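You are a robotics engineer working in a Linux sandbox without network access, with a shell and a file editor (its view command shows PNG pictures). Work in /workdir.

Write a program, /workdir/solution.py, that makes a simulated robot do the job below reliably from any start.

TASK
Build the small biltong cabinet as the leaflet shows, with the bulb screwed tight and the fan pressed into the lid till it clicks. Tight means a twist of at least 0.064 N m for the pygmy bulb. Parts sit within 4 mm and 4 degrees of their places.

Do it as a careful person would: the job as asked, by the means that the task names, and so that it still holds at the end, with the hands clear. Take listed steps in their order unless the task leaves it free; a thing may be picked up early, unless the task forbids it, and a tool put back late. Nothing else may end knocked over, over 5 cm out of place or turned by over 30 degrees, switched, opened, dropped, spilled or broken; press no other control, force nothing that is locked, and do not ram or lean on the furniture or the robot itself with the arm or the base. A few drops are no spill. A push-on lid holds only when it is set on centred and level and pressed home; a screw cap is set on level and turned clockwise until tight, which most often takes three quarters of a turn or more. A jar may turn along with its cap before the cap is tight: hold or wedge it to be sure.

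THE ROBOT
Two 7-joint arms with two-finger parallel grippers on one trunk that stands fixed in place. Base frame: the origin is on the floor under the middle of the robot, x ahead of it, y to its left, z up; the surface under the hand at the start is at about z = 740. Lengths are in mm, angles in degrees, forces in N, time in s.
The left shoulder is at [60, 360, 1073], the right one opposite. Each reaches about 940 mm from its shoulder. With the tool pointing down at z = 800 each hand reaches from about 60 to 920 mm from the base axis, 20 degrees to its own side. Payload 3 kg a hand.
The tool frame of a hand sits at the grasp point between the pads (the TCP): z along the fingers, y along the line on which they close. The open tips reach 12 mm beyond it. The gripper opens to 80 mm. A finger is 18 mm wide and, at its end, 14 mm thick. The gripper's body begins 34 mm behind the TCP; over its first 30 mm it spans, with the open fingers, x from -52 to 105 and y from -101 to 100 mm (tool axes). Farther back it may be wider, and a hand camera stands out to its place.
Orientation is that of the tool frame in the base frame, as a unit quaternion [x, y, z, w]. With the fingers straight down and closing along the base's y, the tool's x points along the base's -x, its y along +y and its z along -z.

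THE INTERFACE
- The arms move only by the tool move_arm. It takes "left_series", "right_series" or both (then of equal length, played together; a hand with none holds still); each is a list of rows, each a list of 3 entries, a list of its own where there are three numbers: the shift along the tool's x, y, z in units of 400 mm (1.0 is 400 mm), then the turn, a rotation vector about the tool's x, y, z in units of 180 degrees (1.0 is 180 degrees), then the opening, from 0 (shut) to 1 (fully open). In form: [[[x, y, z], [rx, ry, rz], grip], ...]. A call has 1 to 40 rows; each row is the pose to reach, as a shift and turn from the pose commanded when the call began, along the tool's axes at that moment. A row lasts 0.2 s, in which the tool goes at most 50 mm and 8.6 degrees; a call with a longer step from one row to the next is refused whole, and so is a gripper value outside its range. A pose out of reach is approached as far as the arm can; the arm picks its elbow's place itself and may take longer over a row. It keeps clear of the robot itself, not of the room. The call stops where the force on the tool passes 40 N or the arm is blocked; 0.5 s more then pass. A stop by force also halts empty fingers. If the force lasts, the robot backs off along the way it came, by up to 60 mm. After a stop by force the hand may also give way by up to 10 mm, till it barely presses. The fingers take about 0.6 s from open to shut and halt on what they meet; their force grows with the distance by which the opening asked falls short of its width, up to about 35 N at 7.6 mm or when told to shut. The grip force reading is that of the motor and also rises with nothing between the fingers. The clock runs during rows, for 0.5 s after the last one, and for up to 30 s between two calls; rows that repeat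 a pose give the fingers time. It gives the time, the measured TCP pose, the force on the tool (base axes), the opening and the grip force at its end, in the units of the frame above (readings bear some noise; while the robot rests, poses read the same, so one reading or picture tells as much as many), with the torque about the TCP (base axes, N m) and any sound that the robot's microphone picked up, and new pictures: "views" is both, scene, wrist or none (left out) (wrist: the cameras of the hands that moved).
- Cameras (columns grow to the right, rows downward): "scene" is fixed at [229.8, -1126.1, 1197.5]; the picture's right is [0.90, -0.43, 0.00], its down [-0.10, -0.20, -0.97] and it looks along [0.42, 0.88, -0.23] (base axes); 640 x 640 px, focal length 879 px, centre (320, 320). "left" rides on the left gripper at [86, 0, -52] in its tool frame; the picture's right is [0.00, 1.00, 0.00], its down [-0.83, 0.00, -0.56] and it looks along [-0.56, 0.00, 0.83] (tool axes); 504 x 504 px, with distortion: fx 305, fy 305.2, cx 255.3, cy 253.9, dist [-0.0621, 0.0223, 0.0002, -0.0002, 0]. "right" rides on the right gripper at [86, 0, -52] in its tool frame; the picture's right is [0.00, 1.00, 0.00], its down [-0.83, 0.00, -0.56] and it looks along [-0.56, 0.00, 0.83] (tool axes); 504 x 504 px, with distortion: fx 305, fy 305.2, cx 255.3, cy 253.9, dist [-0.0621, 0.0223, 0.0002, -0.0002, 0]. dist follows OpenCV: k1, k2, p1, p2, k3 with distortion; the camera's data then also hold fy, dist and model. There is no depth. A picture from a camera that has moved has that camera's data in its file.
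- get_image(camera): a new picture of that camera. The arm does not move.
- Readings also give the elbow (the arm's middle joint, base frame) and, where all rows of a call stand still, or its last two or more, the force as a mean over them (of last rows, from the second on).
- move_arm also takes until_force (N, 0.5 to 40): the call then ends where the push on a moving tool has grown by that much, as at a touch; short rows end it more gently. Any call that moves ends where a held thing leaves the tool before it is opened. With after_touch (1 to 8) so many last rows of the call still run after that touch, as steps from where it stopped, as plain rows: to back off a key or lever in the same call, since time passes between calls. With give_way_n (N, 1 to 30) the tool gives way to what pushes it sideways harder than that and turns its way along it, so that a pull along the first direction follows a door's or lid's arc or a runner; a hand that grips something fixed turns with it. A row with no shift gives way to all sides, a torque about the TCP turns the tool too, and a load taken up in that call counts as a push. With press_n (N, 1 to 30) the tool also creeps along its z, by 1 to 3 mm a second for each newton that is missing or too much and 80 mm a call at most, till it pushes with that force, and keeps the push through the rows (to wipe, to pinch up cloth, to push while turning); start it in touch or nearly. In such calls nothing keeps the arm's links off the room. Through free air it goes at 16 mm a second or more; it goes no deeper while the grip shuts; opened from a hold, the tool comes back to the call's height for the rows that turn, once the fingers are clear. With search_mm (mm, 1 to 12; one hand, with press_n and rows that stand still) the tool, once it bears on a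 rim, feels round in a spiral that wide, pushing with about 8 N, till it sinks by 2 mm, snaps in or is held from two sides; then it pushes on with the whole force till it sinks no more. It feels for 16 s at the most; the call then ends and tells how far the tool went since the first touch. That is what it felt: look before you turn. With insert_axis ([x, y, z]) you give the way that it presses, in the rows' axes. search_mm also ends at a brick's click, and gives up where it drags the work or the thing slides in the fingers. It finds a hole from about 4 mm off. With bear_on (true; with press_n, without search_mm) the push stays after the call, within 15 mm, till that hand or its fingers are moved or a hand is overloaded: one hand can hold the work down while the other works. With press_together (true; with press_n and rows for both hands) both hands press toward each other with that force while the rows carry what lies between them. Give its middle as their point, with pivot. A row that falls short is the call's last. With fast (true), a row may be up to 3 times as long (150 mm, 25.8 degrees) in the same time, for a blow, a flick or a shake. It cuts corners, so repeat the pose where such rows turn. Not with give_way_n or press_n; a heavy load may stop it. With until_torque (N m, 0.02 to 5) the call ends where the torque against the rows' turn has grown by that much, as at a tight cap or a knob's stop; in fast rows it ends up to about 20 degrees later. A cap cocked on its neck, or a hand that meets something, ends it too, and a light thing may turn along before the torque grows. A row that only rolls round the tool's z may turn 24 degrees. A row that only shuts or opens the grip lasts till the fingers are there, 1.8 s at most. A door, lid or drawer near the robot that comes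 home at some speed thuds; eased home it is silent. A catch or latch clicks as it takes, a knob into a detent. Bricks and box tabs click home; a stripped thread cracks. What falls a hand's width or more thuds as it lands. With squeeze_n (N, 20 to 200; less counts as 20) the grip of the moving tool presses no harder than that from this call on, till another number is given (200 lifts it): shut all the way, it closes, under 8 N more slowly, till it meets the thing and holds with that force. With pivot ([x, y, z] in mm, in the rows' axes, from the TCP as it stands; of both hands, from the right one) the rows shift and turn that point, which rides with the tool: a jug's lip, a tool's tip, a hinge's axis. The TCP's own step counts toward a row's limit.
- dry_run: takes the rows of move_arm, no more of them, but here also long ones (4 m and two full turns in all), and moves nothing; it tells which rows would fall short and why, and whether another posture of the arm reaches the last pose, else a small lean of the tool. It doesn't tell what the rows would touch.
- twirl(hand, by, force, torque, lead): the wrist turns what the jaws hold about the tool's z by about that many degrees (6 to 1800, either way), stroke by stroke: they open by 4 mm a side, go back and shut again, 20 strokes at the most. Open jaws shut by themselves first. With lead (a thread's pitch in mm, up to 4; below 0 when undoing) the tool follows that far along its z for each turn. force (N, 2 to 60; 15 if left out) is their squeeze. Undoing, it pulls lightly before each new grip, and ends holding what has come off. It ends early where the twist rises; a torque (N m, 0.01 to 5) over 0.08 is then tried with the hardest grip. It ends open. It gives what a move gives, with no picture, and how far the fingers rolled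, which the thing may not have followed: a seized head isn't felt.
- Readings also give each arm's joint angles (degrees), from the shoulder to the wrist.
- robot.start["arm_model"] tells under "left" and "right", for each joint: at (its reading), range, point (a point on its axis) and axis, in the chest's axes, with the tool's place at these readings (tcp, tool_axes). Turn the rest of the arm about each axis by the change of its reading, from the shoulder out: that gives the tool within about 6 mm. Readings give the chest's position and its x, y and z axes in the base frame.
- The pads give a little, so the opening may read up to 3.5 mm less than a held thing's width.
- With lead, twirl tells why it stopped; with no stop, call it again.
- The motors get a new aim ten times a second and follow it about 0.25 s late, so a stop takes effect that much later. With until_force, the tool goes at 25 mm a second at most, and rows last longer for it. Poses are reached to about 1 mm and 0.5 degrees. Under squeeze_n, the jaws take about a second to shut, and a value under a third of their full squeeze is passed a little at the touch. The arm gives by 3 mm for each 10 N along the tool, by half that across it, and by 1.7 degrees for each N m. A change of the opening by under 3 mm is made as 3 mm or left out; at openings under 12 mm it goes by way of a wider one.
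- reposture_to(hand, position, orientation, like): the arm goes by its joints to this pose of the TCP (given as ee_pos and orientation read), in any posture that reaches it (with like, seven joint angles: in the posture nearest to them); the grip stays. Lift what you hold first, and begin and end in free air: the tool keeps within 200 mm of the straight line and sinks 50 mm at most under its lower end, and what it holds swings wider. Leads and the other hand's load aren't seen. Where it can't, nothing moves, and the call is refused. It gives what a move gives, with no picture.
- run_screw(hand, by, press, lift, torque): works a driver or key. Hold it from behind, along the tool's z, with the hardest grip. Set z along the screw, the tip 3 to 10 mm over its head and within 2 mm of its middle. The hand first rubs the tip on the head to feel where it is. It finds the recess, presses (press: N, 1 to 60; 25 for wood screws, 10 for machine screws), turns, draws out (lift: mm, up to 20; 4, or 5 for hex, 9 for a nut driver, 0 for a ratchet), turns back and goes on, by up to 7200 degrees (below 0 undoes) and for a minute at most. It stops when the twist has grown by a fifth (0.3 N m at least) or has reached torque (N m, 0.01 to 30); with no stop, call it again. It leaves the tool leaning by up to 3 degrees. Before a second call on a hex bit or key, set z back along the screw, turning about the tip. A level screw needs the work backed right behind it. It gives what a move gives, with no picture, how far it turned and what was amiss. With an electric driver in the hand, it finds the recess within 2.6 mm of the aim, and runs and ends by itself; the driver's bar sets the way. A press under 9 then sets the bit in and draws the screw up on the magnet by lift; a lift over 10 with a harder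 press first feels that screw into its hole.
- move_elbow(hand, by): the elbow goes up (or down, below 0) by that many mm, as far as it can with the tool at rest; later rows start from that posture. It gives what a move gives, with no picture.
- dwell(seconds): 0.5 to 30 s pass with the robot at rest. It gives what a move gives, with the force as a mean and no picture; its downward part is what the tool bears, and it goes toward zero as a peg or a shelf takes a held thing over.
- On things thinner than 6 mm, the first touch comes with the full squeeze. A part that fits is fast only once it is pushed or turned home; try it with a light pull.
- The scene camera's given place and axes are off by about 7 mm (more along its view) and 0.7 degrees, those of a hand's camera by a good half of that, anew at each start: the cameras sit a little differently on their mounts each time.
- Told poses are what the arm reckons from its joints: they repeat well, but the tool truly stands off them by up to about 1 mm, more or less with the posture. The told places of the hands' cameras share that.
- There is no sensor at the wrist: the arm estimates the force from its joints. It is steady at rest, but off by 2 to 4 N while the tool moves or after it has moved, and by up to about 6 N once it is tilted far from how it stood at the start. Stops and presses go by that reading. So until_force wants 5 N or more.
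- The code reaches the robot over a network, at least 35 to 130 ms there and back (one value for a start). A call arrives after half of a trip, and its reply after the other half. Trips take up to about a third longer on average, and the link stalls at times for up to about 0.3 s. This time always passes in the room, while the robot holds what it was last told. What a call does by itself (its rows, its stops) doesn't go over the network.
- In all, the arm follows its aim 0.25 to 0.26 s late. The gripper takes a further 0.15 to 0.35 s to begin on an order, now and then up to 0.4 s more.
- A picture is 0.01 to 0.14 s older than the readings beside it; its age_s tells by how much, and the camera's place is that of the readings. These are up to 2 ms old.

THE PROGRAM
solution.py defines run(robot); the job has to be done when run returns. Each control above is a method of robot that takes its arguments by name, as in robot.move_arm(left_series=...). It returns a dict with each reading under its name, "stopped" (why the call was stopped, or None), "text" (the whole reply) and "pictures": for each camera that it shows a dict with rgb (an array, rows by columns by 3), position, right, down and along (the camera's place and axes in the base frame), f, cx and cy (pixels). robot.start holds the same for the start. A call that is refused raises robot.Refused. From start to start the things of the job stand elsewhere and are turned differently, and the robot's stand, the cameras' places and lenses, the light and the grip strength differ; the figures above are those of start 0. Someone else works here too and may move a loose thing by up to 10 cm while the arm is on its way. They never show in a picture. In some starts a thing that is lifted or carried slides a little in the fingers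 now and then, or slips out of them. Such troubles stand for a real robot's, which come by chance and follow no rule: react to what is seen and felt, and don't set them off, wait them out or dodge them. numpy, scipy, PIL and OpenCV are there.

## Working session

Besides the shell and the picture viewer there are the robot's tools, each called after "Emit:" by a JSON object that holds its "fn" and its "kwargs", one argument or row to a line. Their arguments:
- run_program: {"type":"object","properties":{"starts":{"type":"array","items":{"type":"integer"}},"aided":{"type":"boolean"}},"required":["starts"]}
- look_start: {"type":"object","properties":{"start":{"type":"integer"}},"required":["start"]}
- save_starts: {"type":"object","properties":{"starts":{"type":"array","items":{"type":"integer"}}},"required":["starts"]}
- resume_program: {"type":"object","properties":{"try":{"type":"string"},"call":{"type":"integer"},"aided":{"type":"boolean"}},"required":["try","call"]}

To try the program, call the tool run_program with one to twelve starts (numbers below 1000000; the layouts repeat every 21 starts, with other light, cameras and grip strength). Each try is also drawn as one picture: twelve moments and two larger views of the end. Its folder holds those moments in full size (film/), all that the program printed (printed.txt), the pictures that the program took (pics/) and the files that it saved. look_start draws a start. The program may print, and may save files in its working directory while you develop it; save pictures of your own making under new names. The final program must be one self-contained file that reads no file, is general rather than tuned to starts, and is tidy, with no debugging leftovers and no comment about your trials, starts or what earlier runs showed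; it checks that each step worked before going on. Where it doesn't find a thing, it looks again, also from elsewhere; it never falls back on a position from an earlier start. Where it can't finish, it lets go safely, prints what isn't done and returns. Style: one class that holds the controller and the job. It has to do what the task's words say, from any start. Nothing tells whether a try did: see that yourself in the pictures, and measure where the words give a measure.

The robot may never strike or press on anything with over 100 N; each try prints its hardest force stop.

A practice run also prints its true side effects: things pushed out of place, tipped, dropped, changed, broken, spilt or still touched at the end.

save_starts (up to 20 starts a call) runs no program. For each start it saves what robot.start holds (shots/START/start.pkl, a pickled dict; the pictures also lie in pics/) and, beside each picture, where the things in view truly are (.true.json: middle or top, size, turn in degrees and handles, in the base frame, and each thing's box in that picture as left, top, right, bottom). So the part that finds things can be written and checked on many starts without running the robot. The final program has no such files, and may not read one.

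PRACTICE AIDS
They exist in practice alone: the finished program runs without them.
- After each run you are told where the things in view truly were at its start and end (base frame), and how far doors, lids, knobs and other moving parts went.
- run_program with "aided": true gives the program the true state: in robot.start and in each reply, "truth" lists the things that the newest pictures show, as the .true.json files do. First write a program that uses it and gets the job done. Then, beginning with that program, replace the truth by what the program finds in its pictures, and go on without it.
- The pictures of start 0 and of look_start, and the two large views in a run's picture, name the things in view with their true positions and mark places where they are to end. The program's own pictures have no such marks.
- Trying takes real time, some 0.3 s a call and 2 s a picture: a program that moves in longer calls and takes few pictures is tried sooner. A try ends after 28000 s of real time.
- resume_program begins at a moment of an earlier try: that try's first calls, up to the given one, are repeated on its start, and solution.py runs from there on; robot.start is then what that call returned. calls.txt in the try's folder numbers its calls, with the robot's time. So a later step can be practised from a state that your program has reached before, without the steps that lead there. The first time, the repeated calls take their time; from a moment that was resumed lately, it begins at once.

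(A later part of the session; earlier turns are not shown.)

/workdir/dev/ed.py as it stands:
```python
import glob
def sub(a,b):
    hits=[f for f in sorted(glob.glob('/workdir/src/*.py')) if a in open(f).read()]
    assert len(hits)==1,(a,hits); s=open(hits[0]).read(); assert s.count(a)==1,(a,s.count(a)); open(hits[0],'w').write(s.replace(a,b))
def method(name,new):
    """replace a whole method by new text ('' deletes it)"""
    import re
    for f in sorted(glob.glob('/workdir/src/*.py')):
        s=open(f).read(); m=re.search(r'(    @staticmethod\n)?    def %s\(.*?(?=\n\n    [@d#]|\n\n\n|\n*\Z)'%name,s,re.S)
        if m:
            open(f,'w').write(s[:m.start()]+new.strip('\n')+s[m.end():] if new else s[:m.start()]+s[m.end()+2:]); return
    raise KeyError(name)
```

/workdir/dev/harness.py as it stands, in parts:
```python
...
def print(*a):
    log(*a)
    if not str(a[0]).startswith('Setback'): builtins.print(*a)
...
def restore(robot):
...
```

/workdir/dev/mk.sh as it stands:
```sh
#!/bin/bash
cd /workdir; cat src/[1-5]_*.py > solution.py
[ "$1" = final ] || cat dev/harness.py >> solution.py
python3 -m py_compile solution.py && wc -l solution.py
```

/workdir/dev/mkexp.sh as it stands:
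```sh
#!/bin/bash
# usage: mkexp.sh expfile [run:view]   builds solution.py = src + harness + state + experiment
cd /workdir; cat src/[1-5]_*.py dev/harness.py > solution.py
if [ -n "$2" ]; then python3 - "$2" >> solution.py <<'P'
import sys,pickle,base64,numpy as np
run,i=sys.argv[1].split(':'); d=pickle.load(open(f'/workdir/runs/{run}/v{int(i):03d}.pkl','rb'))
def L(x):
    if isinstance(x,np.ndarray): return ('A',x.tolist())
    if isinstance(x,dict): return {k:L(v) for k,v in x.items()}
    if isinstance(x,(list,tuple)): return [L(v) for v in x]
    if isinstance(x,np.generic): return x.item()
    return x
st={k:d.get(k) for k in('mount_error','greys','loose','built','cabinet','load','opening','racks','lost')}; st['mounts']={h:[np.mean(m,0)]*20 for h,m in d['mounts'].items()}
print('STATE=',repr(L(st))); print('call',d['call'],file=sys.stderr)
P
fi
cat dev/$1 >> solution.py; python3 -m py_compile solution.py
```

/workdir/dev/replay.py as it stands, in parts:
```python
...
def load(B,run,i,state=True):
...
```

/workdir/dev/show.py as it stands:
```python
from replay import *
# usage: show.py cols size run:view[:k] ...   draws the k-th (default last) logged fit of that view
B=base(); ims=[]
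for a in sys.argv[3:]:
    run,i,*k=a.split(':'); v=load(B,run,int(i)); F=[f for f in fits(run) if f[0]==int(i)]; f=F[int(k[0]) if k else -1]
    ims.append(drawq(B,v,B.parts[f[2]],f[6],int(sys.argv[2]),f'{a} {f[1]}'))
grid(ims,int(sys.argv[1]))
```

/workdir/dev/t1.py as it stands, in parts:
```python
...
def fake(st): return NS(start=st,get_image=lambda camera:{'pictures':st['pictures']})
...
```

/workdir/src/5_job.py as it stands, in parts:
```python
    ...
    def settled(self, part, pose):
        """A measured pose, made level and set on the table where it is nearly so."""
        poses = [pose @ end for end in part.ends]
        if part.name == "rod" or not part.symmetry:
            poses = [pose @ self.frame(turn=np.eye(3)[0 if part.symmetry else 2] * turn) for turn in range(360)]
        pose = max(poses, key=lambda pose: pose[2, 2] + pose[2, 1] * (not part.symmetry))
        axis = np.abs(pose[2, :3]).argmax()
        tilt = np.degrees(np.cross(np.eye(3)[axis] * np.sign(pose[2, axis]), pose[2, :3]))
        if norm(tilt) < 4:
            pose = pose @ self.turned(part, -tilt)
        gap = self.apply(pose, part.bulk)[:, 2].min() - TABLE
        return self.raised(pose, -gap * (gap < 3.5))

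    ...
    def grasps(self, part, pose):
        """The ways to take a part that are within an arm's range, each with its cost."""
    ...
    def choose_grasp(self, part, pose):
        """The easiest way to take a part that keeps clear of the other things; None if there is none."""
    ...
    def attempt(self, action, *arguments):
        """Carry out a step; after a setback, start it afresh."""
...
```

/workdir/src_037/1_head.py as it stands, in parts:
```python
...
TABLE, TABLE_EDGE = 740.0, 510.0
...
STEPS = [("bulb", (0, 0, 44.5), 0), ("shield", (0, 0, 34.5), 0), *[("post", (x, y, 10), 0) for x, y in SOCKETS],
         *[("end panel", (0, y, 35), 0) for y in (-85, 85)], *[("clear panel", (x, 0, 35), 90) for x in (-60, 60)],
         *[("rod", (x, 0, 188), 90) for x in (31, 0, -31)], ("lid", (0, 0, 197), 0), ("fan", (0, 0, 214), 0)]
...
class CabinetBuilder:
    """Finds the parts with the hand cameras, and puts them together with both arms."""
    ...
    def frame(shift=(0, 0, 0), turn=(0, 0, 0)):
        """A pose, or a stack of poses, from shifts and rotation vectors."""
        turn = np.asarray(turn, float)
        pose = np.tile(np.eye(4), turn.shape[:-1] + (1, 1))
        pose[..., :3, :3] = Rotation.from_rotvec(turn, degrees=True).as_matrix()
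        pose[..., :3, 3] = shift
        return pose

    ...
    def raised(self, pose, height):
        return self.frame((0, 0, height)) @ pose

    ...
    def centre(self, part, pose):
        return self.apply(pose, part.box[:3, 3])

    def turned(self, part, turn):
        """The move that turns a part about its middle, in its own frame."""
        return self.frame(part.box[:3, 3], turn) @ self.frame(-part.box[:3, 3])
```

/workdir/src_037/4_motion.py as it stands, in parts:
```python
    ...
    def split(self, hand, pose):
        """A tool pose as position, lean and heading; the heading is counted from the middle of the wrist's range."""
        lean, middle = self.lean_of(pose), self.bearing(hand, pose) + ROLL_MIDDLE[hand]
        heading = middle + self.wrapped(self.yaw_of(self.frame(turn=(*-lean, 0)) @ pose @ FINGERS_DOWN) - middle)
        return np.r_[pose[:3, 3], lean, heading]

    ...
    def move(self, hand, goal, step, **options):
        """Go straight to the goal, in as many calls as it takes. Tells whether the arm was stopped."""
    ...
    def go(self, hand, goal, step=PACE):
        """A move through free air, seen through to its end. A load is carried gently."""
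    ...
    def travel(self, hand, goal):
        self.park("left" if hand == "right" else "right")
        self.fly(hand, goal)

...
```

```bash
cd /workdir/dev; grep -E "grasp|slid|drag|confirm|Setback|lower_to|STOP|SHORT|failed|see_loose|close_in|jaws" ../runs/041_start76/log.txt | cut -c1-170 | sed 's/  */ /g' | head -60
```

```text
 grasp fan right [752.8 23.2 769. 3. -5.2 30. ] cost 3 over -21 dry 0
 v1 see_loose fan q0.76 at [757.9 21.2 740. ] d [ 5.1 -1.9 0. ] [-0. -0. 0.] 
 v2 close_in fan q0.61 at [757.3 21.6 738.9] d [-0.6 0.3 -1.1] [-0. -0. -0.] 
 [10] t=672 jaws 0 -> 44.8 [758.3 20.5 769.4]
 lower_to fan ([,560,-150,,756]|0) tool [ 560. -150. 769. 2. -6. 20.]
 [20] t=690 jaws 66 -> 65.9 [ 560.4 -149.7 769.7]
 v9 confirm ([942,,22,773]|1) q 0.8 0.8 0.61 0.61 True ([942,,23,774]|1) 
 no grasp shield [942.4 23.8 741. ]
 drag [893.6 43.7 797.7] -> [836.6, 53.4, 784.6] [0.4, 0.1, 1.6] [-19.2 -33.2 60. ]
 [53] t=772 slid ([942,,23,776]|2) -> ([885,,32,762]|2) True
 v15 confirm ([924,,37,767]|89) q 0.74 0.74 0.59 0.59 True ([924,,37,767]|89) 
 no grasp shield [889.7 42.9 768. ]
 drag [897.2 42.3 809.8] -> [837.2, 62.7, 775.7] [-1.1, -0.7, 2.0] [-13.7 -37.6 -20. ]
 [86] t=858 slid ([924,,37,769]|88) -> ([864,,57,735]|88) True
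 v21 confirm ([893,,30,779]|20) q 0.86 0.85 0.56 0.56 True ([893,,32,780]|18) 
 no grasp shield [885.1 39. 748.6]
 [130] t=948 slid ([893,,32,781]|18) -> ([893,,32,781]|18) True
 v27 confirm ([891,,30,781]|21) q 0.83 0.83 0.56 0.56 True ([893,,33,780]|18) 
 no grasp shield [884.4 40. 748.8]
 [177] t=1037 slid ([893,,33,782]|18) -> ([893,,33,782]|18) True
 v33 confirm ([893,,30,779]|18) q 0.87 0.88 0.56 0.56 True ([893,,31,780]|18) 
 no grasp shield [885.2 37.9 748.8]
 [213] t=1123 slid ([893,,31,782]|18) -> ([893,,31,782]|18) True
 v39 confirm ([891,,29,781]|20) q 0.87 0.87 0.55 0.55 True ([892,,32,781]|19) 
 no grasp shield [883.5 38.7 749. ]
 [255] t=1210 slid ([892,,32,782]|19) -> ([892,,32,782]|19) True
 v45 confirm ([893,,30,779]|20) q 0.85 0.85 0.55 0.55 True ([893,,33,780]|18) 
 no grasp shield [884.7 39.2 748.7]
 [297] t=1295 slid ([893,,33,781]|18) -> ([893,,33,781]|18) True
 v51 confirm ([892,,29,780]|20) q 0.83 0.8 0.55 0.55 True ([893,,32,780]|18) 
 no grasp shield [884.3 38.7 748.8]
 [340] t=1384 slid ([893,,32,782]|18) -> ([893,,32,782]|18) True
 [343] SHORT move_arm [720.4, 45.6, 1044.0] [16.9, 56.0, 35.8, 42.3, -29.3, 88.3, 84.6] 
 v57 confirm ([893,,30,779]|20) q 0.84 0.83 0.56 0.56 True ([893,,32,780]|18) 
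 no grasp shield [885.2 38.6 748.5]
 [380] t=1469 slid ([893,,32,781]|18) -> ([893,,32,781]|18) True
 [382] SHORT move_arm [397.0, 547.4, 1051.0] [-14.5, -28.1, -13.9, 149.2, -7.7, 58.5, -22.4] 
 v63 confirm ([893,,32,778]|19) q 0.82 0.82 0.54 0.54 True ([893,,33,780]|19) 
 no grasp shield [884.7 40.1 748.9]
 [422] t=1558 slid ([893,,33,782]|19) -> ([893,,33,782]|19) True
 v69 confirm ([893,,30,779]|20) q 0.85 0.84 0.55 0.55 True ([893,,32,780]|17) 
 no grasp shield [885.2 38.3 748.3]
 [466] t=1642 slid ([893,,32,781]|17) -> ([893,,32,781]|17) True
 v75 confirm ([892,,30,780]|21) q 0.86 0.87 0.59 0.59 True ([893,,31,780]|18) 
 no grasp shield [884.6 37.7 748.7]
 [502] t=1728 slid ([893,,31,782]|18) -> ([893,,31,782]|18) True
 [505] SHORT move_arm [723.6, 43.9, 1046.7] [17.9, 57.2, 35.1, 39.0, -29.0, 89.8, 84.3] 
 v81 confirm ([893,,30,779]|19) q 0.86 0.86 0.59 0.59 True ([893,,32,780]|17) 
 no grasp shield [884.8 38. 748.4]
 [546] t=1812 slid ([893,,32,781]|17) -> ([893,,32,781]|17) True
 v87 confirm ([892,,30,780]|20) q 0.85 0.85 0.55 0.55 True ([893,,30,780]|18) 
 no grasp shield [884.8 36.8 748.6]
 [581] t=1900 slid ([893,,30,781]|18) -> ([893,,30,781]|18) True
```

```bash
cd /workdir/dev && python3 show.py 3 420 041_start76:13 041_start76:14 041_start76:15 041_start76:19 041_start76:20 041_start76:21
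```

```text
Traceback (most recent call last):
  File "/workdir/dev/show.py", line 5, in <module>
    run,i,*k=a.split(':'); v=load(B,run,int(i)); F=[f for f in fits(run) if f[0]==int(i)]; f=F[int(k[0]) if k else -1]
                                                                                             ~^^^^^^^^^^^^^^^^^^^^^^^^
IndexError: list index out of range
```

View /tmp/m.png

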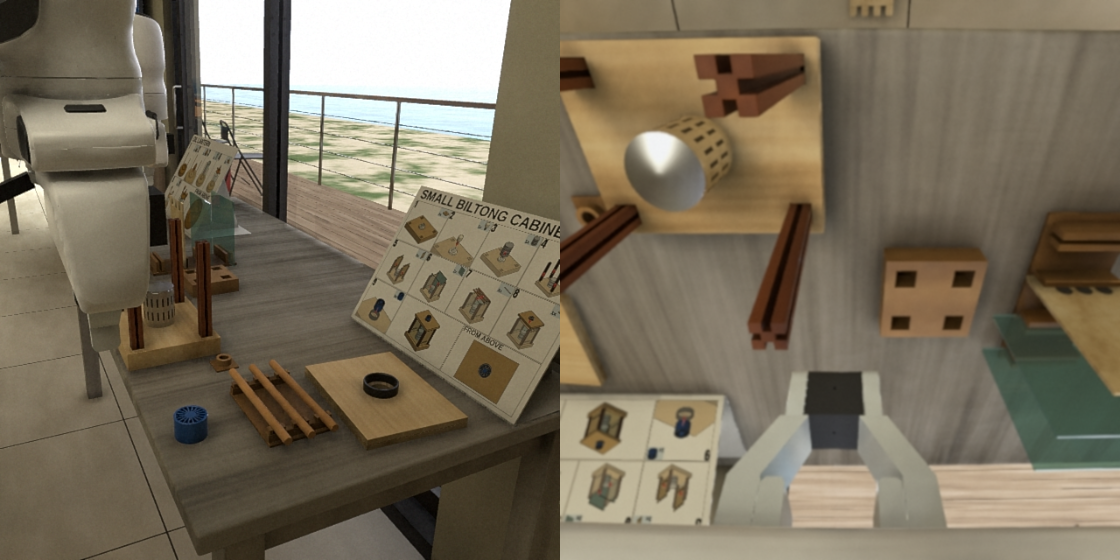

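```bash
cd /workdir/dev && cat > raw.py <<'E'
import sys,cv2,numpy as np
run=sys.argv[1]; size=int(sys.argv[2]); ims=[cv2.resize(cv2.imread(f'/workdir/runs/{run}/v{int(i):03d}.png'),(size,size)) for i in sys.argv[3:]]
while len(ims)%3: ims.append(ims[0]*0)
cv2.imwrite('/tmp/m.png',np.vstack([np.hstack(ims[i:i+3]) for i in range(0,len(ims),3)]))
E
python3 raw.py 041_start76 380 13 14 15 19 20 21
```

```text
(no output)
```

View /tmp/m.png

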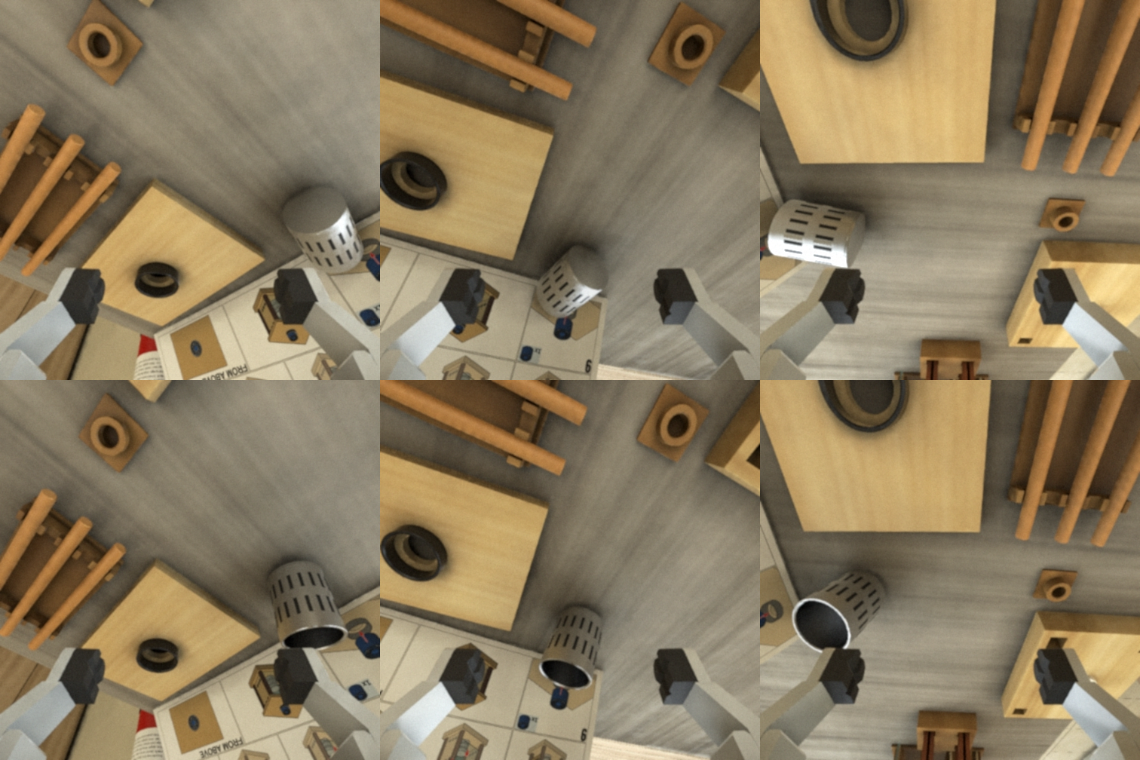

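```bash
cd /workdir/dev && python3 - <<'E'
from ed import *
sub('''        poses = [pose @ end for end in part.ends]
        if part.name == "rod" or not''','''        if part.name == "shield" and 0.9 < pose[2, 2] < 0.98:  # only on its roof does it stand so aslant
            pose = pose @ self.turned(part, (180, 0, 0))
        poses = [pose @ end for end in part.ends]
        if part.name == "rod" or not''')
E
cat > x6.py <<'E'
def run(robot):
    try:
        global TMAX; TMAX=1700
        B=restore(robot); B.robot.verbose=0; B.fresh=True
        B.attempt(B.install,B.parts['shield'],B.frame(STEPS[1][1]))
    except Exception as e: print(repr(e))
E
./mkexp.sh x6.py 041_start76:21; grep -n "get_image" ../runs/041_start76/calls.txt | awk -F: '$1>370 && $1<395'
```

```text
373:373 888.8 s get_image
378:378 910.1 s get_image
382:382 916.8 s get_image
386:386 923.5 s get_imagecall 114
```

Emit:
{"fn": "resume_program", "kwargs": {
  "try": "041_start76",
  "call": 386
}}

```text
start 76: the program ran to its end; ended at 1714 s after 371 calls; force stops 0; side effects: none; picture: runs/042_start76/film.png
truly, at the start (base frame, mm): cabinet base middle [774.0, 182.0, 768.0], turned -96.0 degrees; grooved post middle [738.0, 417.0, 843.0], turned -90.0 degrees; grooved post middle [738.0, 353.0, 843.0], turned -90.0 degrees; grooved post middle [802.0, 417.0, 843.0], turned -90.0 degrees; grooved post middle [802.0, 353.0, 843.0], turned -90.0 degrees; clear wide panel middle [810.0, 555.0, 832.0], turned -90.0 degrees; notched end panel middle [690.0, 555.0, 832.0], turned -90.0 degrees; clear wide panel middle [870.0, 555.0, 832.0], turned -90.0 degrees; notched end panel middle [750.0, 555.0, 832.0], turned -90.0 degrees; hanging rod middle [660.0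, -150.0, 764.0], turned -90.0 degrees; hanging rod middle [694.0, -150.0, 764.0], turned -90.0 degrees; hanging rod middle [730.0, -150.0, 764.0], turned -90.0 degrees; slotted drip shield middle [850.0, 17.0, 778.0], turned -88.0 degrees; cabinet lid middle [855.0, -148.0, 756.0], turned -86.0 degrees; pygmy bulb middle [670.0, 15.0, 771.0], turned -90.0 degrees; blue fan middle [757.0, 22.0, 756.0], turned -90.0 degrees
truly, at the end (base frame, mm): cabinet base middle [599.0, 160.0, 768.0], turned -90.0 degrees; grooved post middle [738.0, 417.0, 843.0], turned -90.0 degrees; grooved post middle [738.0, 353.0, 843.0], turned -90.0 degrees; grooved post middle [802.0, 417.0, 843.0], turned -90.0 degrees; grooved post middle [802.0, 353.0, 843.0], turned -90.0 degrees; clear wide panel middle [810.0, 555.0, 832.0], turned -90.0 degrees; notched end panel middle [690.0, 555.0, 832.0], turned -90.0 degrees; clear wide panel middle [870.0, 555.0, 832.0], turned -90.0 degrees; notched end panel middle [750.0, 555.0, 832.0], turned -90.0 degrees; hanging rod middle [660.0, -150.0, 764.0], turned -90.0 degrees; hanging rod middle [694.0, -150.0, 764.0], turned -90.0 degrees; hanging rod middle [730.0, -150.0, 764.0], turned -90.0 degrees; slotted drip shield middle [893.0, 34.0, 778.0], turned -167.0 degrees; cabinet lid middle [855.0, -148.0, 756.0], turned -86.0 degrees; pygmy bulb middle [599.0, 160.0, 811.0], turned -118.0 degrees; blue fan middle [559.0, -151.0, 756.0], turned -99.0 degrees
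LookupError('OUT OF TEST TIME')
```

```bash
cd /workdir/dev; grep -E "grasp|slid|drag|confirm|Setback|lower_to|STOP|SHORT|failed|see_loose|close_in|jaws" ../runs/042_start76/log.txt | cut -c1-170 | sed 's/  */ /g' | head -8; cat > t41.py <<'E'
from t1 import *
d=pickle.load(open('/workdir/runs/041_start76/v021.pkl','rb'))
st=pickle.load(open('/workdir/shots/0/start.pkl','rb'))
B=CabinetBuilder(fake(st)); B.cabinet=d['cabinet']; B.loose=[(B.parts[n],P) for n,P in d['loose']]; B.built=[(B.parts[n],P) for n,P in d['built']]; B.racks=[(B.parts[n].rack,P) for n,P in d['racks']]
B.can_follow=lambda *a:True
p=B.parts['shield']
for xy in ((893,32),(870,32),(850,32),(780,32),(760,200),(600,-40)):
  for az in (0,90,180):
    P=B.frame((*xy,780),(0,0,az))@B.frame(turn=(0,17,0))@B.frame((0,0,-34.5)); P=B.settled(p,P)
    w=B.choose_grasp(p,P); print(xy,az,P[2,2].round(2),len(list(B.grasps(p,P))),w and (round(w.cost),B.split(w.hand,P@w.tool).round().tolist()))
E
python3 t41.py
```

```text
 v6 confirm ([893,,30,780]|19) q 0.86 0.86 0.56 0.57 True ([893,,33,780]|18) 
 no grasp shield [901.6 26. 814.3]
 [41] t=1002 slid ([893,,33,782]|162) -> ([893,,33,782]|162) True
 v12 confirm ([892,,29,780]|20) q 0.86 0.82 0.58 0.58 True ([893,,31,780]|18) 
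 no grasp shield [901.3 23.8 814.3]
 [74] t=1087 slid ([893,,31,782]|162) -> ([893,,31,782]|162) True
 v18 confirm ([892,,30,780]|21) q 0.83 0.83 0.56 0.56 True ([893,,32,780]|18) 
 no grasp shield [901.2 25.5 814.3]
(893, 32) 0 -0.96 122 (165, [895.0, 33.0, 800.0, -19.0, -40.0, -197.0])
(893, 32) 90 -0.96 148 (170, [890.0, 38.0, 800.0, -14.0, -41.0, -174.0])
(893, 32) 180 -0.96 153 (179, [885.0, 32.0, 800.0, 6.0, -46.0, -169.0])
(870, 32) 0 -0.96 360 (149, [872.0, 33.0, 800.0, -9.0, -42.0, -188.0])
(870, 32) 90 -0.96 463 (155, [868.0, 37.0, 800.0, -1.0, -37.0, 26.0])
(870, 32) 180 -0.96 488 (158, [864.0, 34.0, 800.0, -29.0, -26.0, -74.0])
(850, 32) 0 -0.96 850 (144, [852.0, 32.0, 799.0, 0.0, -53.0, 180.0])
(850, 32) 90 -0.96 832 (149, [847.0, 36.0, 800.0, 11.0, -42.0, 217.0])
(850, 32) 180 -0.96 783 (152, [843.0, 31.0, 800.0, 16.0, -43.0, 212.0])
(780, 32) 0 -0.96 1785 (137, [784.0, 32.0, 801.0, 5.0, -13.0, 189.0])
(780, 32) 90 -0.96 1547 (138, [779.0, 36.0, 801.0, 11.0, -10.0, 72.0])
(780, 32) 180 -0.96 1460 (138, [775.0, 30.0, 801.0, 26.0, -1.0, 124.0])
(760, 200) 0 -0.96 1409 (143, [764.0, 200.0, 801.0, -5.0, -13.0, -189.0])
(760, 200) 90 -0.96 1310 (139, [760.0, 204.0, 801.0, 13.0, 0.0, 90.0])
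(760, 200) 180 -0.96 1401 (131, [756.0, 200.0, 801.0, 5.0, 13.0, -189.0])
(600, -40) 0 -0.96 3136 (137, [604.0, -40.0, 801.0, -5.0, -13.0, -9.0])
(600, -40) 90 -0.96 3102 (134, [600.0, -36.0, 801.0, 13.0, 5.0, 99.0])
(600, -40) 180 -0.96 3185 (125, [596.0, -40.0, 801.0, -5.0, 13.0, 189.0])
```

```bash
cd /workdir/dev && python3 - <<'E'
from ed import *
method('drag','''
    def drag(self, hand, part, pose, tools):
        """Press on a part at the first tool pose, or hook into it, and draw it along level through the others."""
        self.travel(hand, self.raised(tools[0], 25))
        touched = self.move(hand, self.raised(tools[0], -25), 2, until_force=6)
        push = dict(press_n=10 if "panel" in part.name else 6) if touched else dict(until_force=8)
        start, flat = self.tool[hand], self.centre(part, pose)[2] < TABLE + 5
        for tool in tools[1:]:
            if self.move(hand, self.raised(tool, self.tool[hand][2, 3] - tool[2, 3]), 10 if flat else 2.5, **push):
                break
        if touched:
            self.lost[part.name] = self.tool[hand] @ inv(start) @ pose
        self.go(hand, self.raised(self.tool[hand], 40), 15)
''')
E
./mk.sh && timeout 580 python3 smoke.py q 0 7
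```

```text
1793 solution.py
    between_supports end panel 16 [ 598.   140.  1050.5   -0.    -0.    90. ]
The cabinet is built.
0 395 3323 84 over 2 roll 138 8s base:l-9/0/c0 fan:r29/0/c0 shield:r205/42/c27 rod:r90/0/c76 rod:r90/0/c73 lid:r195/21/c12 fan:r20/0/c0
    between_supports end panel 15 [ 598.   140.  1050.5    0.     0.    90. ]
The cabinet is built.
7 397 3325 84 over 2 roll 135 9s fan:r62/9/c9 base:l-17/0/c0 shield:r202/33/c18 rod:r90/0/c76 rod:r90/0/c73 lid:r190/21/c11 fan:r20/0/c0
```

Emit:
{"fn": "run_program", "kwargs": {
  "starts": [84,85,86,87,88,89,90,91,92,93]
}}

```text
start 84: the program ran to its end; ended at 1098 s after 516 calls; force stops 0; side effects: none; picture: runs/043_start84/film.png
truly, at the start (base frame, mm): cabinet base middle [822.0, 193.0, 768.0], turned -79.0 degrees; grooved post middle [738.0, 417.0, 843.0], turned -90.0 degrees; grooved post middle [738.0, 353.0, 843.0], turned -90.0 degrees; grooved post middle [802.0, 417.0, 843.0], turned -90.0 degrees; grooved post middle [802.0, 353.0, 843.0], turned -90.0 degrees; clear wide panel middle [810.0, 555.0, 832.0], turned -90.0 degrees; notched end panel middle [690.0, 555.0, 832.0], turned -90.0 degrees; clear wide panel middle [870.0, 555.0, 832.0], turned -90.0 degrees; notched end panel middle [750.0, 555.0, 832.0], turned -90.0 degrees; hanging rod middle [660.0, -150.0, 764.0], turned -90.0 degrees; hanging rod middle [694.0, -150.0, 764.0], turned -90.0 degrees; hanging rod middle [730.0, -150.0, 764.0], turned -90.0 degrees; slotted drip shield middle [867.0, 5.0, 778.0], turned -105.0 degrees; cabinet lid middle [883.0, -187.0, 756.0], turned -95.0 degrees; pygmy bulb middle [670.0, 15.0, 771.0], turned -90.0 degrees; blue fan middle [746.0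, -2.0, 756.0], turned -81.0 degrees
truly, at the end (base frame, mm): cabinet base middle [598.0, 160.0, 768.0], turned -90.0 degrees; grooved post middle [658.0, 74.0, 847.0], turned -90.0 degrees; grooved post middle [538.0, 75.0, 847.0], turned -90.0 degrees; grooved post middle [539.0, 245.0, 847.0], turned -90.0 degrees; grooved post middle [659.0, 245.0, 848.0], turned -90.0 degrees; clear wide panel middle [538.0, 161.0, 859.0], turned 90.0 degrees; notched end panel middle [597.0, 74.0, 859.0], turned 180.0 degrees; clear wide panel middle [659.0, 161.0, 859.0], turned 90.0 degrees; notched end panel middle [598.0, 245.0, 859.0], turned 180.0 degrees; hanging rod middle [629.0, 159.0, 928.0], turned -90.0 degrees; hanging rod middle [597.0, 160.0, 928.0], turned -90.0 degrees; hanging rod middle [566.0, 160.0, 928.0], turned -90.0 degrees; slotted drip shield middle [599.0, 159.0, 813.0], turned -115.0 degrees; cabinet lid middle [596.0, 162.0, 953.0], turned -90.0 degrees; blue fan middle [596.0, 162.0, 970.0], turned -72.0 degrees
The cabinet is built.

start 85: the program ran to its end; ended at 1116 s after 520 calls; force stops 0; side effects: none; picture: runs/043_start85/film.png
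truly, at the start (base frame, mm): cabinet base middle [742.0, 207.0, 768.0], turned -97.0 degrees; grooved post middle [738.0, 417.0, 843.0], turned -90.0 degrees; grooved post middle [738.0, 353.0, 843.0], turned -90.0 degrees; grooved post middle [802.0, 417.0, 843.0], turned -90.0 degrees; grooved post middle [802.0, 353.0, 843.0], turned -90.0 degrees; clear wide panel middle [810.0, 555.0, 832.0], turned -90.0 degrees; notched end panel middle [690.0, 555.0, 832.0], turned -90.0 degrees; clear wide panel middle [870.0, 555.0, 832.0], turned -90.0 degrees; notched end panel middle [750.0, 555.0, 832.0], turned -90.0 degrees; hanging rod middle [660.0, -150.0, 764.0], turned -90.0 degrees; hanging rod middle [694.0, -150.0, 764.0], turned -90.0 degrees; hanging rod middle [730.0, -150.0, 764.0], turned -90.0 degrees; slotted drip shield middle [891.0, 120.0, 778.0], turned -118.0 degrees; cabinet lid middle [848.0, -145.0, 756.0], turned -94.0 degrees; pygmy bulb middle [670.0, 15.0, 771.0], turned -90.0 degrees; blue fan middle [746.0, 22.0, 756.0], turned -65.0 degrees
truly, at the end (base frame, mm): cabinet base middle [599.0, 159.0, 768.0], turned -89.0 degrees; grooved post middle [659.0, 75.0, 847.0], turned -90.0 degrees; grooved post middle [540.0, 74.0, 847.0], turned -89.0 degrees; grooved post middle [658.0, 245.0, 847.0], turned -89.0 degrees; grooved post middle [538.0, 244.0, 847.0], turned -89.0 degrees; clear wide panel middle [538.0, 159.0, 859.0], turned 91.0 degrees; notched end panel middle [599.0, 74.0, 859.0], turned -180.0 degrees; clear wide panel middle [659.0, 160.0, 859.0], turned 91.0 degrees; notched end panel middle [598.0, 244.0, 859.0], turned -180.0 degrees; hanging rod middle [630.0, 158.0, 928.0], turned -89.0 degrees; hanging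 rod middle [599.0, 158.0, 928.0], turned -89.0 degrees; hanging rod middle [567.0, 159.0, 928.0], turned -90.0 degrees; slotted drip shield middle [599.0, 159.0, 813.0], turned -78.0 degrees; cabinet lid middle [599.0, 159.0, 953.0], turned -90.0 degrees; blue fan middle [599.0, 159.0, 970.0], turned -55.0 degrees
The cabinet is built.

start 86: the program ran to its end; ended at 1260 s after 593 calls; force stops 0; side effects: none; picture: runs/043_start86/film.png
truly, at the start (base frame, mm): cabinet base middle [754.0, 204.0, 768.0], turned -95.0 degrees; grooved post middle [738.0, 417.0, 843.0], turned -90.0 degrees; grooved post middle [738.0, 353.0, 843.0], turned -90.0 degrees; grooved post middle [802.0, 417.0, 843.0], turned -90.0 degrees; grooved post middle [802.0, 353.0, 843.0], turned -90.0 degrees; clear wide panel middle [810.0, 555.0, 832.0], turned -90.0 degrees; notched end panel middle [690.0, 555.0, 832.0], turned -90.0 degrees; clear wide panel middle [870.0, 555.0, 832.0], turned -90.0 degrees; notched end panel middle [750.0, 555.0, 832.0], turned -90.0 degrees; hanging rod middle [660.0, -150.0, 764.0], turned -90.0 degrees; hanging rod middle [694.0, -150.0, 764.0], turned -90.0 degrees; hanging rod middle [730.0, -150.0, 764.0], turned -90.0 degrees; slotted drip shield middle [854.0, 9.0, 778.0], turned -85.0 degrees; cabinet lid middle [857.0, -169.0, 756.0], turned -88.0 degrees; pygmy bulb middle [670.0, 15.0, 771.0], turned -90.0 degrees; blue fan middle [772.0, 42.0, 756.0], turned -82.0 degrees
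truly, at the end (base frame, mm): cabinet base middle [597.0, 160.0, 768.0], turned -90.0 degrees; grooved post middle [657.0, 75.0, 847.0], turned -90.0 degrees; grooved post middle [537.0, 74.0, 847.0], turned -90.0 degrees; grooved post middle [537.0, 244.0, 847.0], turned -90.0 degrees; grooved post middle [657.0, 245.0, 847.0], turned -90.0 degrees; clear wide panel middle [536.0, 159.0, 859.0], turned 90.0 degrees; notched end panel middle [597.0, 74.0, 859.0], turned -179.0 degrees; clear wide panel middle [657.0, 161.0, 859.0], turned 90.0 degrees; notched end panel middle [596.0, 245.0, 859.0], turned -179.0 degrees; hanging rod middle [627.0, 160.0, 928.0], turned -89.0 degrees; hanging rod middle [597.0, 159.0, 928.0], turned -90.0 degrees; hanging rod middle [565.0, 159.0, 928.0], turned -89.0 degrees; slotted drip shield middle [597.0, 159.0, 813.0], turned -85.0 degrees; cabinet lid middle [596.0, 159.0, 953.0], turned -91.0 degrees
The cabinet is built.

start 87: the program ran to its end; ended at 1171 s after 548 calls; force stops 0; side effects: none; picture: runs/043_start87/film.png
truly, at the start (base frame, mm): cabinet base middle [787.0, 185.0, 768.0], turned -101.0 degrees; grooved post middle [738.0, 417.0, 843.0], turned -90.0 degrees; grooved post middle [738.0, 353.0, 843.0], turned -90.0 degrees; grooved post middle [802.0, 417.0, 843.0], turned -90.0 degrees; grooved post middle [802.0, 353.0, 843.0], turned -90.0 degrees; clear wide panel middle [810.0, 555.0, 832.0], turned -90.0 degrees; notched end panel middle [690.0, 555.0, 832.0], turned -90.0 degrees; clear wide panel middle [870.0, 555.0, 832.0], turned -90.0 degrees; notched end panel middle [750.0, 555.0, 832.0], turned -90.0 degrees; hanging rod middle [660.0, -150.0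, 764.0], turned -90.0 degrees; hanging rod middle [694.0, -150.0, 764.0], turned -90.0 degrees; hanging rod middle [730.0, -150.0, 764.0], turned -90.0 degrees; slotted drip shield middle [837.0, 5.0, 778.0], turned -95.0 degrees; cabinet lid middle [854.0, -158.0, 756.0], turned -88.0 degrees; pygmy bulb middle [670.0, 15.0, 771.0], turned -90.0 degrees; blue fan middle [741.0, 17.0, 756.0], turned -95.0 degrees
truly, at the end (base frame, mm): cabinet base middle [600.0, 160.0, 768.0], turned -89.0 degrees; grooved post middle [661.0, 76.0, 847.0], turned -90.0 degrees; grooved post middle [541.0, 74.0, 847.0], turned -89.0 degrees; grooved post middle [539.0, 244.0, 848.0], turned -90.0 degrees; grooved post middle [659.0, 246.0, 848.0], turned -89.0 degrees; clear wide panel middle [539.0, 159.0, 859.0], turned 91.0 degrees; notched end panel middle [600.0, 76.0, 859.0], turned -179.0 degrees; clear wide panel middle [660.0, 162.0, 859.0], turned 91.0 degrees; notched end panel middle [598.0, 245.0, 859.0], turned -179.0 degrees; hanging rod middle [630.0, 161.0, 928.0], turned -89.0 degrees; hanging rod middle [599.0, 161.0, 928.0], turned -89.0 degrees; hanging rod middle [568.0, 160.0, 928.0], turned -89.0 degrees; slotted drip shield middle [600.0, 160.0, 813.0], turned -84.0 degrees; cabinet lid middle [599.0, 161.0, 953.0], turned -90.0 degrees; clear lamp glass middle [650.0, 810.0, 785.0], turned -90.0 degrees
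The cabinet is built.

start 88: the program ran to its end; ended at 1207 s after 563 calls; force stops 0; side effects: none; picture: runs/043_start88/film.png
truly, at the start (base frame, mm): cabinet base middle [764.0, 183.0, 768.0], turned -87.0 degrees; grooved post middle [738.0, 417.0, 843.0], turned -90.0 degrees; grooved post middle [738.0, 353.0, 843.0], turned -90.0 degrees; grooved post middle [802.0, 417.0, 843.0], turned -90.0 degrees; grooved post middle [802.0, 353.0, 843.0], turned -90.0 degrees; clear wide panel middle [810.0, 555.0, 832.0], turned -90.0 degrees; notched end panel middle [690.0, 555.0, 832.0], turned -90.0 degrees; clear wide panel middle [870.0, 555.0, 832.0], turned -90.0 degrees; notched end panel middle [750.0, 555.0, 832.0], turned -90.0 degrees; hanging rod middle [660.0, -150.0, 764.0], turned -90.0 degrees; hanging rod middle [694.0, -150.0, 764.0], turned -90.0 degrees; hanging rod middle [730.0, -150.0, 764.0], turned -90.0 degrees; slotted drip shield middle [885.0, 15.0, 778.0], turned -86.0 degrees; cabinet lid middle [856.0, -172.0, 756.0], turned -87.0 degrees; pygmy bulb middle [670.0, 15.0, 771.0], turned -90.0 degrees; blue fan middle [737.0, 28.0, 756.0], turned -88.0 degrees
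truly, at the end (base frame, mm): cabinet base middle [595.0, 159.0, 768.0], turned -91.0 degrees; grooved post middle [654.0, 73.0, 847.0], turned -91.0 degrees; grooved post middle [535.0, 75.0, 847.0], turned -91.0 degrees; grooved post middle [656.0, 244.0, 847.0], turned -91.0 degrees; grooved post middle [536.0, 245.0, 847.0], turned -91.0 degrees; clear wide panel middle [535.0, 160.0, 859.0], turned 89.0 degrees; notched end panel middle [595.0, 74.0, 859.0], turned 179.0 degrees; clear wide panel middle [655.0, 158.0, 859.0], turned 89.0 degrees; notched end panel middle [597.0, 244.0, 859.0], turned 179.0 degrees; hanging rod middle [627.0, 159.0, 928.0], turned -91.0 degrees; hanging rod middle [596.0, 159.0, 928.0], turned -90.0 degrees; hanging rod middle [565.0, 159.0, 928.0], turned -91.0 degrees; slotted drip shield middle [595.0, 159.0, 813.0], turned -37.0 degrees; cabinet lid middle [595.0, 160.0, 953.0], turned -90.0 degrees; blue fan middle [595.0, 160.0, 970.0], turned -77.0 degrees
The cabinet is built.

start 89: the program ran to its end; ended at 753 s after 334 calls; force stops 5, the hardest at 52 N; side effects: none; picture: runs/043_start89/film.png
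truly, at the start (base frame, mm): cabinet base middle [821.0, 187.0, 768.0], turned -102.0 degrees; grooved post middle [738.0, 417.0, 843.0], turned -90.0 degrees; grooved post middle [738.0, 353.0, 843.0], turned -90.0 degrees; grooved post middle [802.0, 417.0, 843.0], turned -90.0 degrees; grooved post middle [802.0, 353.0, 843.0], turned -90.0 degrees; clear wide panel middle [810.0, 555.0, 832.0], turned -90.0 degrees; notched end panel middle [690.0, 555.0, 832.0], turned -90.0 degrees; clear wide panel middle [870.0, 555.0, 832.0], turned -90.0 degrees; notched end panel middle [750.0, 555.0, 832.0], turned -90.0 degrees; hanging rod middle [660.0, -150.0, 764.0], turned -90.0 degrees; hanging rod middle [694.0, -150.0, 764.0], turned -90.0 degrees; hanging rod middle [730.0, -150.0, 764.0], turned -90.0 degrees; slotted drip shield middle [844.0, 19.0, 778.0], turned -84.0 degrees; cabinet lid middle [863.0, -152.0, 756.0], turned -77.0 degrees; pygmy bulb middle [670.0, 15.0, 771.0], turned -90.0 degrees; blue fan middle [747.0, 11.0, 756.0], turned -83.0 degrees
truly, at the end (base frame, mm): cabinet base middle [603.0, 159.0, 768.0], turned -90.0 degrees; grooved post middle [663.0, 75.0, 847.0], turned -90.0 degrees; grooved post middle [543.0, 75.0, 847.0], turned -90.0 degrees; grooved post middle [663.0, 245.0, 847.0], turned -90.0 degrees; grooved post middle [543.0, 245.0, 847.0], turned -90.0 degrees; clear wide panel middle [810.0, 555.0, 832.0], turned -90.0 degrees; notched end panel middle [688.0, 548.0, 832.0], turned -90.0 degrees; clear wide panel middle [870.0, 555.0, 832.0], turned -90.0 degrees; notched end panel middle [750.0, 555.0, 832.0], turned -90.0 degrees; hanging rod middle [660.0, -150.0, 764.0], turned -90.0 degrees; hanging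 rod middle [694.0, -150.0, 764.0], turned -90.0 degrees; hanging rod middle [730.0, -150.0, 764.0], turned -90.0 degrees; slotted drip shield middle [603.0, 160.0, 813.0], turned -94.0 degrees; cabinet lid middle [863.0, -152.0, 756.0], turned -77.0 degrees; blue fan middle [558.0, -149.0, 756.0], turned -73.0 degrees; clear lamp glass middle [650.0, 810.0, 785.0], turned -90.0 degrees
Stopped, as the hand met something on its way. Not done: end panel, end panel, clear panel, clear panel, rod, rod, rod, lid, fan.

start 90: the program ran to its end; ended at 1114 s after 505 calls; force stops 0; side effects: none; picture: runs/043_start90/film.png
truly, at the start (base frame, mm): cabinet base middle [794.0, 180.0, 768.0], turned -97.0 degrees; grooved post middle [738.0, 417.0, 843.0], turned -90.0 degrees; grooved post middle [738.0, 353.0, 843.0], turned -90.0 degrees; grooved post middle [802.0, 417.0, 843.0], turned -90.0 degrees; grooved post middle [802.0, 353.0, 843.0], turned -90.0 degrees; clear wide panel middle [810.0, 555.0, 832.0], turned -90.0 degrees; notched end panel middle [690.0, 555.0, 832.0], turned -90.0 degrees; clear wide panel middle [870.0, 555.0, 832.0], turned -90.0 degrees; notched end panel middle [750.0, 555.0, 832.0], turned -90.0 degrees; hanging rod middle [660.0, -150.0, 764.0], turned -90.0 degrees; hanging rod middle [694.0, -150.0, 764.0], turned -90.0 degrees; hanging rod middle [730.0, -150.0, 764.0], turned -90.0 degrees; slotted drip shield middle [873.0, -29.0, 778.0], turned -75.0 degrees; cabinet lid middle [856.0, -198.0, 756.0], turned -92.0 degrees; pygmy bulb middle [670.0, 15.0, 771.0], turned -90.0 degrees; blue fan middle [789.0, -23.0, 756.0], turned -102.0 degrees
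truly, at the end (base frame, mm): cabinet base middle [599.0, 159.0, 768.0], turned -90.0 degrees; grooved post middle [658.0, 74.0, 847.0], turned -90.0 degrees; grooved post middle [538.0, 74.0, 847.0], turned -90.0 degrees; grooved post middle [659.0, 244.0, 848.0], turned -90.0 degrees; grooved post middle [539.0, 245.0, 848.0], turned -91.0 degrees; clear wide panel middle [538.0, 159.0, 859.0], turned 89.0 degrees; notched end panel middle [597.0, 74.0, 859.0], turned -180.0 degrees; clear wide panel middle [659.0, 159.0, 859.0], turned 90.0 degrees; notched end panel middle [599.0, 244.0, 859.0], turned 180.0 degrees; hanging rod middle [630.0, 160.0, 928.0], turned -91.0 degrees; hanging rod middle [598.0, 160.0, 928.0], turned -91.0 degrees; hanging rod middle [568.0, 160.0, 928.0], turned -91.0 degrees; slotted drip shield middle [599.0, 159.0, 813.0], turned -85.0 degrees; cabinet lid middle [598.0, 159.0, 953.0], turned -91.0 degrees; blue fan middle [598.0, 159.0, 970.0], turned -42.0 degrees; clear lamp glass middle [650.0, 810.0, 785.0], turned -90.0 degrees
The cabinet is built.

start 91: the program ran to its end; ended at 1288 s after 627 calls; force stops 1, the hardest at 42 N; side effects: none; picture: runs/043_start91/film.png
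truly, at the start (base frame, mm): cabinet base middle [812.0, 190.0, 768.0], turned -77.0 degrees; grooved post middle [738.0, 417.0, 843.0], turned -90.0 degrees; grooved post middle [738.0, 353.0, 843.0], turned -90.0 degrees; grooved post middle [802.0, 417.0, 843.0], turned -90.0 degrees; grooved post middle [802.0, 353.0, 843.0], turned -90.0 degrees; clear wide panel middle [810.0, 555.0, 832.0], turned -90.0 degrees; notched end panel middle [690.0, 555.0, 832.0], turned -90.0 degrees; clear wide panel middle [870.0, 555.0, 832.0], turned -90.0 degrees; notched end panel middle [750.0, 555.0, 832.0], turned -90.0 degrees; hanging rod middle [660.0, -150.0, 764.0], turned -90.0 degrees; hanging rod middle [694.0, -150.0, 764.0], turned -90.0 degrees; hanging rod middle [730.0, -150.0, 764.0], turned -90.0 degrees; slotted drip shield middle [860.0, -17.0, 778.0], turned -98.0 degrees; cabinet lid middle [876.0, -179.0, 756.0], turned -90.0 degrees; pygmy bulb middle [670.0, 15.0, 771.0], turned -90.0 degrees; blue fan middle [645.0, 109.0, 756.0], turned -68.0 degrees
truly, at the end (base frame, mm): cabinet base middle [598.0, 160.0, 768.0], turned -90.0 degrees; grooved post middle [659.0, 75.0, 847.0], turned -90.0 degrees; grooved post middle [539.0, 75.0, 847.0], turned -90.0 degrees; grooved post middle [658.0, 246.0, 847.0], turned -90.0 degrees; grooved post middle [538.0, 246.0, 847.0], turned 0.0 degrees; clear wide panel middle [538.0, 162.0, 859.0], turned 90.0 degrees; notched end panel middle [599.0, 75.0, 859.0], turned -180.0 degrees; clear wide panel middle [659.0, 162.0, 859.0], turned 90.0 degrees; notched end panel middle [599.0, 246.0, 859.0], turned -180.0 degrees; hanging rod middle [630.0, 160.0, 928.0], turned -90.0 degrees; hanging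 rod middle [599.0, 162.0, 928.0], turned -90.0 degrees; hanging rod middle [568.0, 162.0, 928.0], turned -90.0 degrees; slotted drip shield middle [599.0, 161.0, 813.0], turned -78.0 degrees; cabinet lid middle [600.0, 162.0, 953.0], turned -90.0 degrees; blue fan middle [600.0, 162.0, 970.0], turned -101.0 degrees
The cabinet is built.

start 92: the program ran to its end; ended at 1088 s after 514 calls; force stops 0; side effects: none; picture: runs/043_start92/film.png
truly, at the start (base frame, mm): cabinet base middle [768.0, 183.0, 768.0], turned -80.0 degrees; grooved post middle [738.0, 417.0, 843.0], turned -90.0 degrees; grooved post middle [738.0, 353.0, 843.0], turned -90.0 degrees; grooved post middle [802.0, 417.0, 843.0], turned -90.0 degrees; grooved post middle [802.0, 353.0, 843.0], turned -90.0 degrees; clear wide panel middle [810.0, 555.0, 832.0], turned -90.0 degrees; notched end panel middle [690.0, 555.0, 832.0], turned -90.0 degrees; clear wide panel middle [870.0, 555.0, 832.0], turned -90.0 degrees; notched end panel middle [750.0, 555.0, 832.0], turned -90.0 degrees; hanging rod middle [660.0, -150.0, 764.0], turned -90.0 degrees; hanging rod middle [694.0, -150.0, 764.0], turned -90.0 degrees; hanging rod middle [730.0, -150.0, 764.0], turned -90.0 degrees; slotted drip shield middle [868.0, 5.0, 778.0], turned -112.0 degrees; cabinet lid middle [860.0, -155.0, 756.0], turned -90.0 degrees; pygmy bulb middle [670.0, 15.0, 771.0], turned -90.0 degrees; blue fan middle [772.0, 9.0, 756.0], turned -83.0 degrees
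truly, at the end (base frame, mm): cabinet base middle [599.0, 160.0, 768.0], turned -91.0 degrees; grooved post middle [658.0, 74.0, 847.0], turned -91.0 degrees; grooved post middle [538.0, 76.0, 847.0], turned -91.0 degrees; grooved post middle [660.0, 245.0, 848.0], turned -91.0 degrees; grooved post middle [540.0, 246.0, 848.0], turned -91.0 degrees; clear wide panel middle [539.0, 162.0, 859.0], turned 89.0 degrees; notched end panel middle [598.0, 75.0, 859.0], turned 179.0 degrees; clear wide panel middle [659.0, 160.0, 859.0], turned 90.0 degrees; notched end panel middle [599.0, 245.0, 859.0], turned 179.0 degrees; hanging rod middle [630.0, 161.0, 928.0], turned -90.0 degrees; hanging rod middle [599.0, 161.0, 928.0], turned -91.0 degrees; hanging rod middle [567.0, 161.0, 928.0], turned -90.0 degrees; slotted drip shield middle [599.0, 161.0, 813.0], turned -124.0 degrees; cabinet lid middle [601.0, 162.0, 953.0], turned -91.0 degrees; blue fan middle [601.0, 162.0, 970.0], turned -55.0 degrees; clear lamp glass middle [650.0, 810.0, 785.0], turned -90.0 degrees
The cabinet is built.

start 93: the program ran to its end; ended at 1121 s after 533 calls; force stops 1, the hardest at 40 N; side effects: none; picture: runs/043_start93/film.png
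truly, at the start (base frame, mm): cabinet base middle [734.0, 173.0, 768.0], turned -93.0 degrees; grooved post middle [738.0, 417.0, 843.0], turned -90.0 degrees; grooved post middle [738.0, 353.0, 843.0], turned -90.0 degrees; grooved post middle [802.0, 417.0, 843.0], turned -90.0 degrees; grooved post middle [802.0, 353.0, 843.0], turned -90.0 degrees; clear wide panel middle [810.0, 555.0, 832.0], turned -90.0 degrees; notched end panel middle [690.0, 555.0, 832.0], turned -90.0 degrees; clear wide panel middle [870.0, 555.0, 832.0], turned -90.0 degrees; notched end panel middle [750.0, 555.0, 832.0], turned -90.0 degrees; hanging rod middle [660.0, -150.0, 764.0], turned -90.0 degrees; hanging rod middle [694.0, -150.0, 764.0], turned -90.0 degrees; hanging rod middle [730.0, -150.0, 764.0], turned -90.0 degrees; slotted drip shield middle [885.0, -17.0, 778.0], turned -73.0 degrees; cabinet lid middle [867.0, -204.0, 756.0], turned -89.0 degrees; pygmy bulb middle [670.0, 15.0, 771.0], turned -90.0 degrees; blue fan middle [790.0, 21.0, 756.0], turned -83.0 degrees
truly, at the end (base frame, mm): cabinet base middle [596.0, 160.0, 768.0], turned -91.0 degrees; grooved post middle [655.0, 74.0, 848.0], turned -92.0 degrees; grooved post middle [535.0, 76.0, 848.0], turned -90.0 degrees; grooved post middle [538.0, 246.0, 847.0], turned -91.0 degrees; grooved post middle [658.0, 244.0, 847.0], turned -90.0 degrees; clear wide panel middle [536.0, 162.0, 859.0], turned 89.0 degrees; notched end panel middle [595.0, 75.0, 859.0], turned 179.0 degrees; clear wide panel middle [657.0, 159.0, 859.0], turned 89.0 degrees; notched end panel middle [597.0, 245.0, 859.0], turned 179.0 degrees; hanging rod middle [627.0, 160.0, 928.0], turned -91.0 degrees; hanging rod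 middle [596.0, 160.0, 928.0], turned -91.0 degrees; hanging rod middle [565.0, 161.0, 928.0], turned -91.0 degrees; slotted drip shield middle [597.0, 160.0, 813.0], turned -83.0 degrees; cabinet lid middle [594.0, 161.0, 953.0], turned -91.0 degrees; blue fan middle [594.0, 161.0, 970.0], turned 146.0 degrees
The cabinet is built.
```

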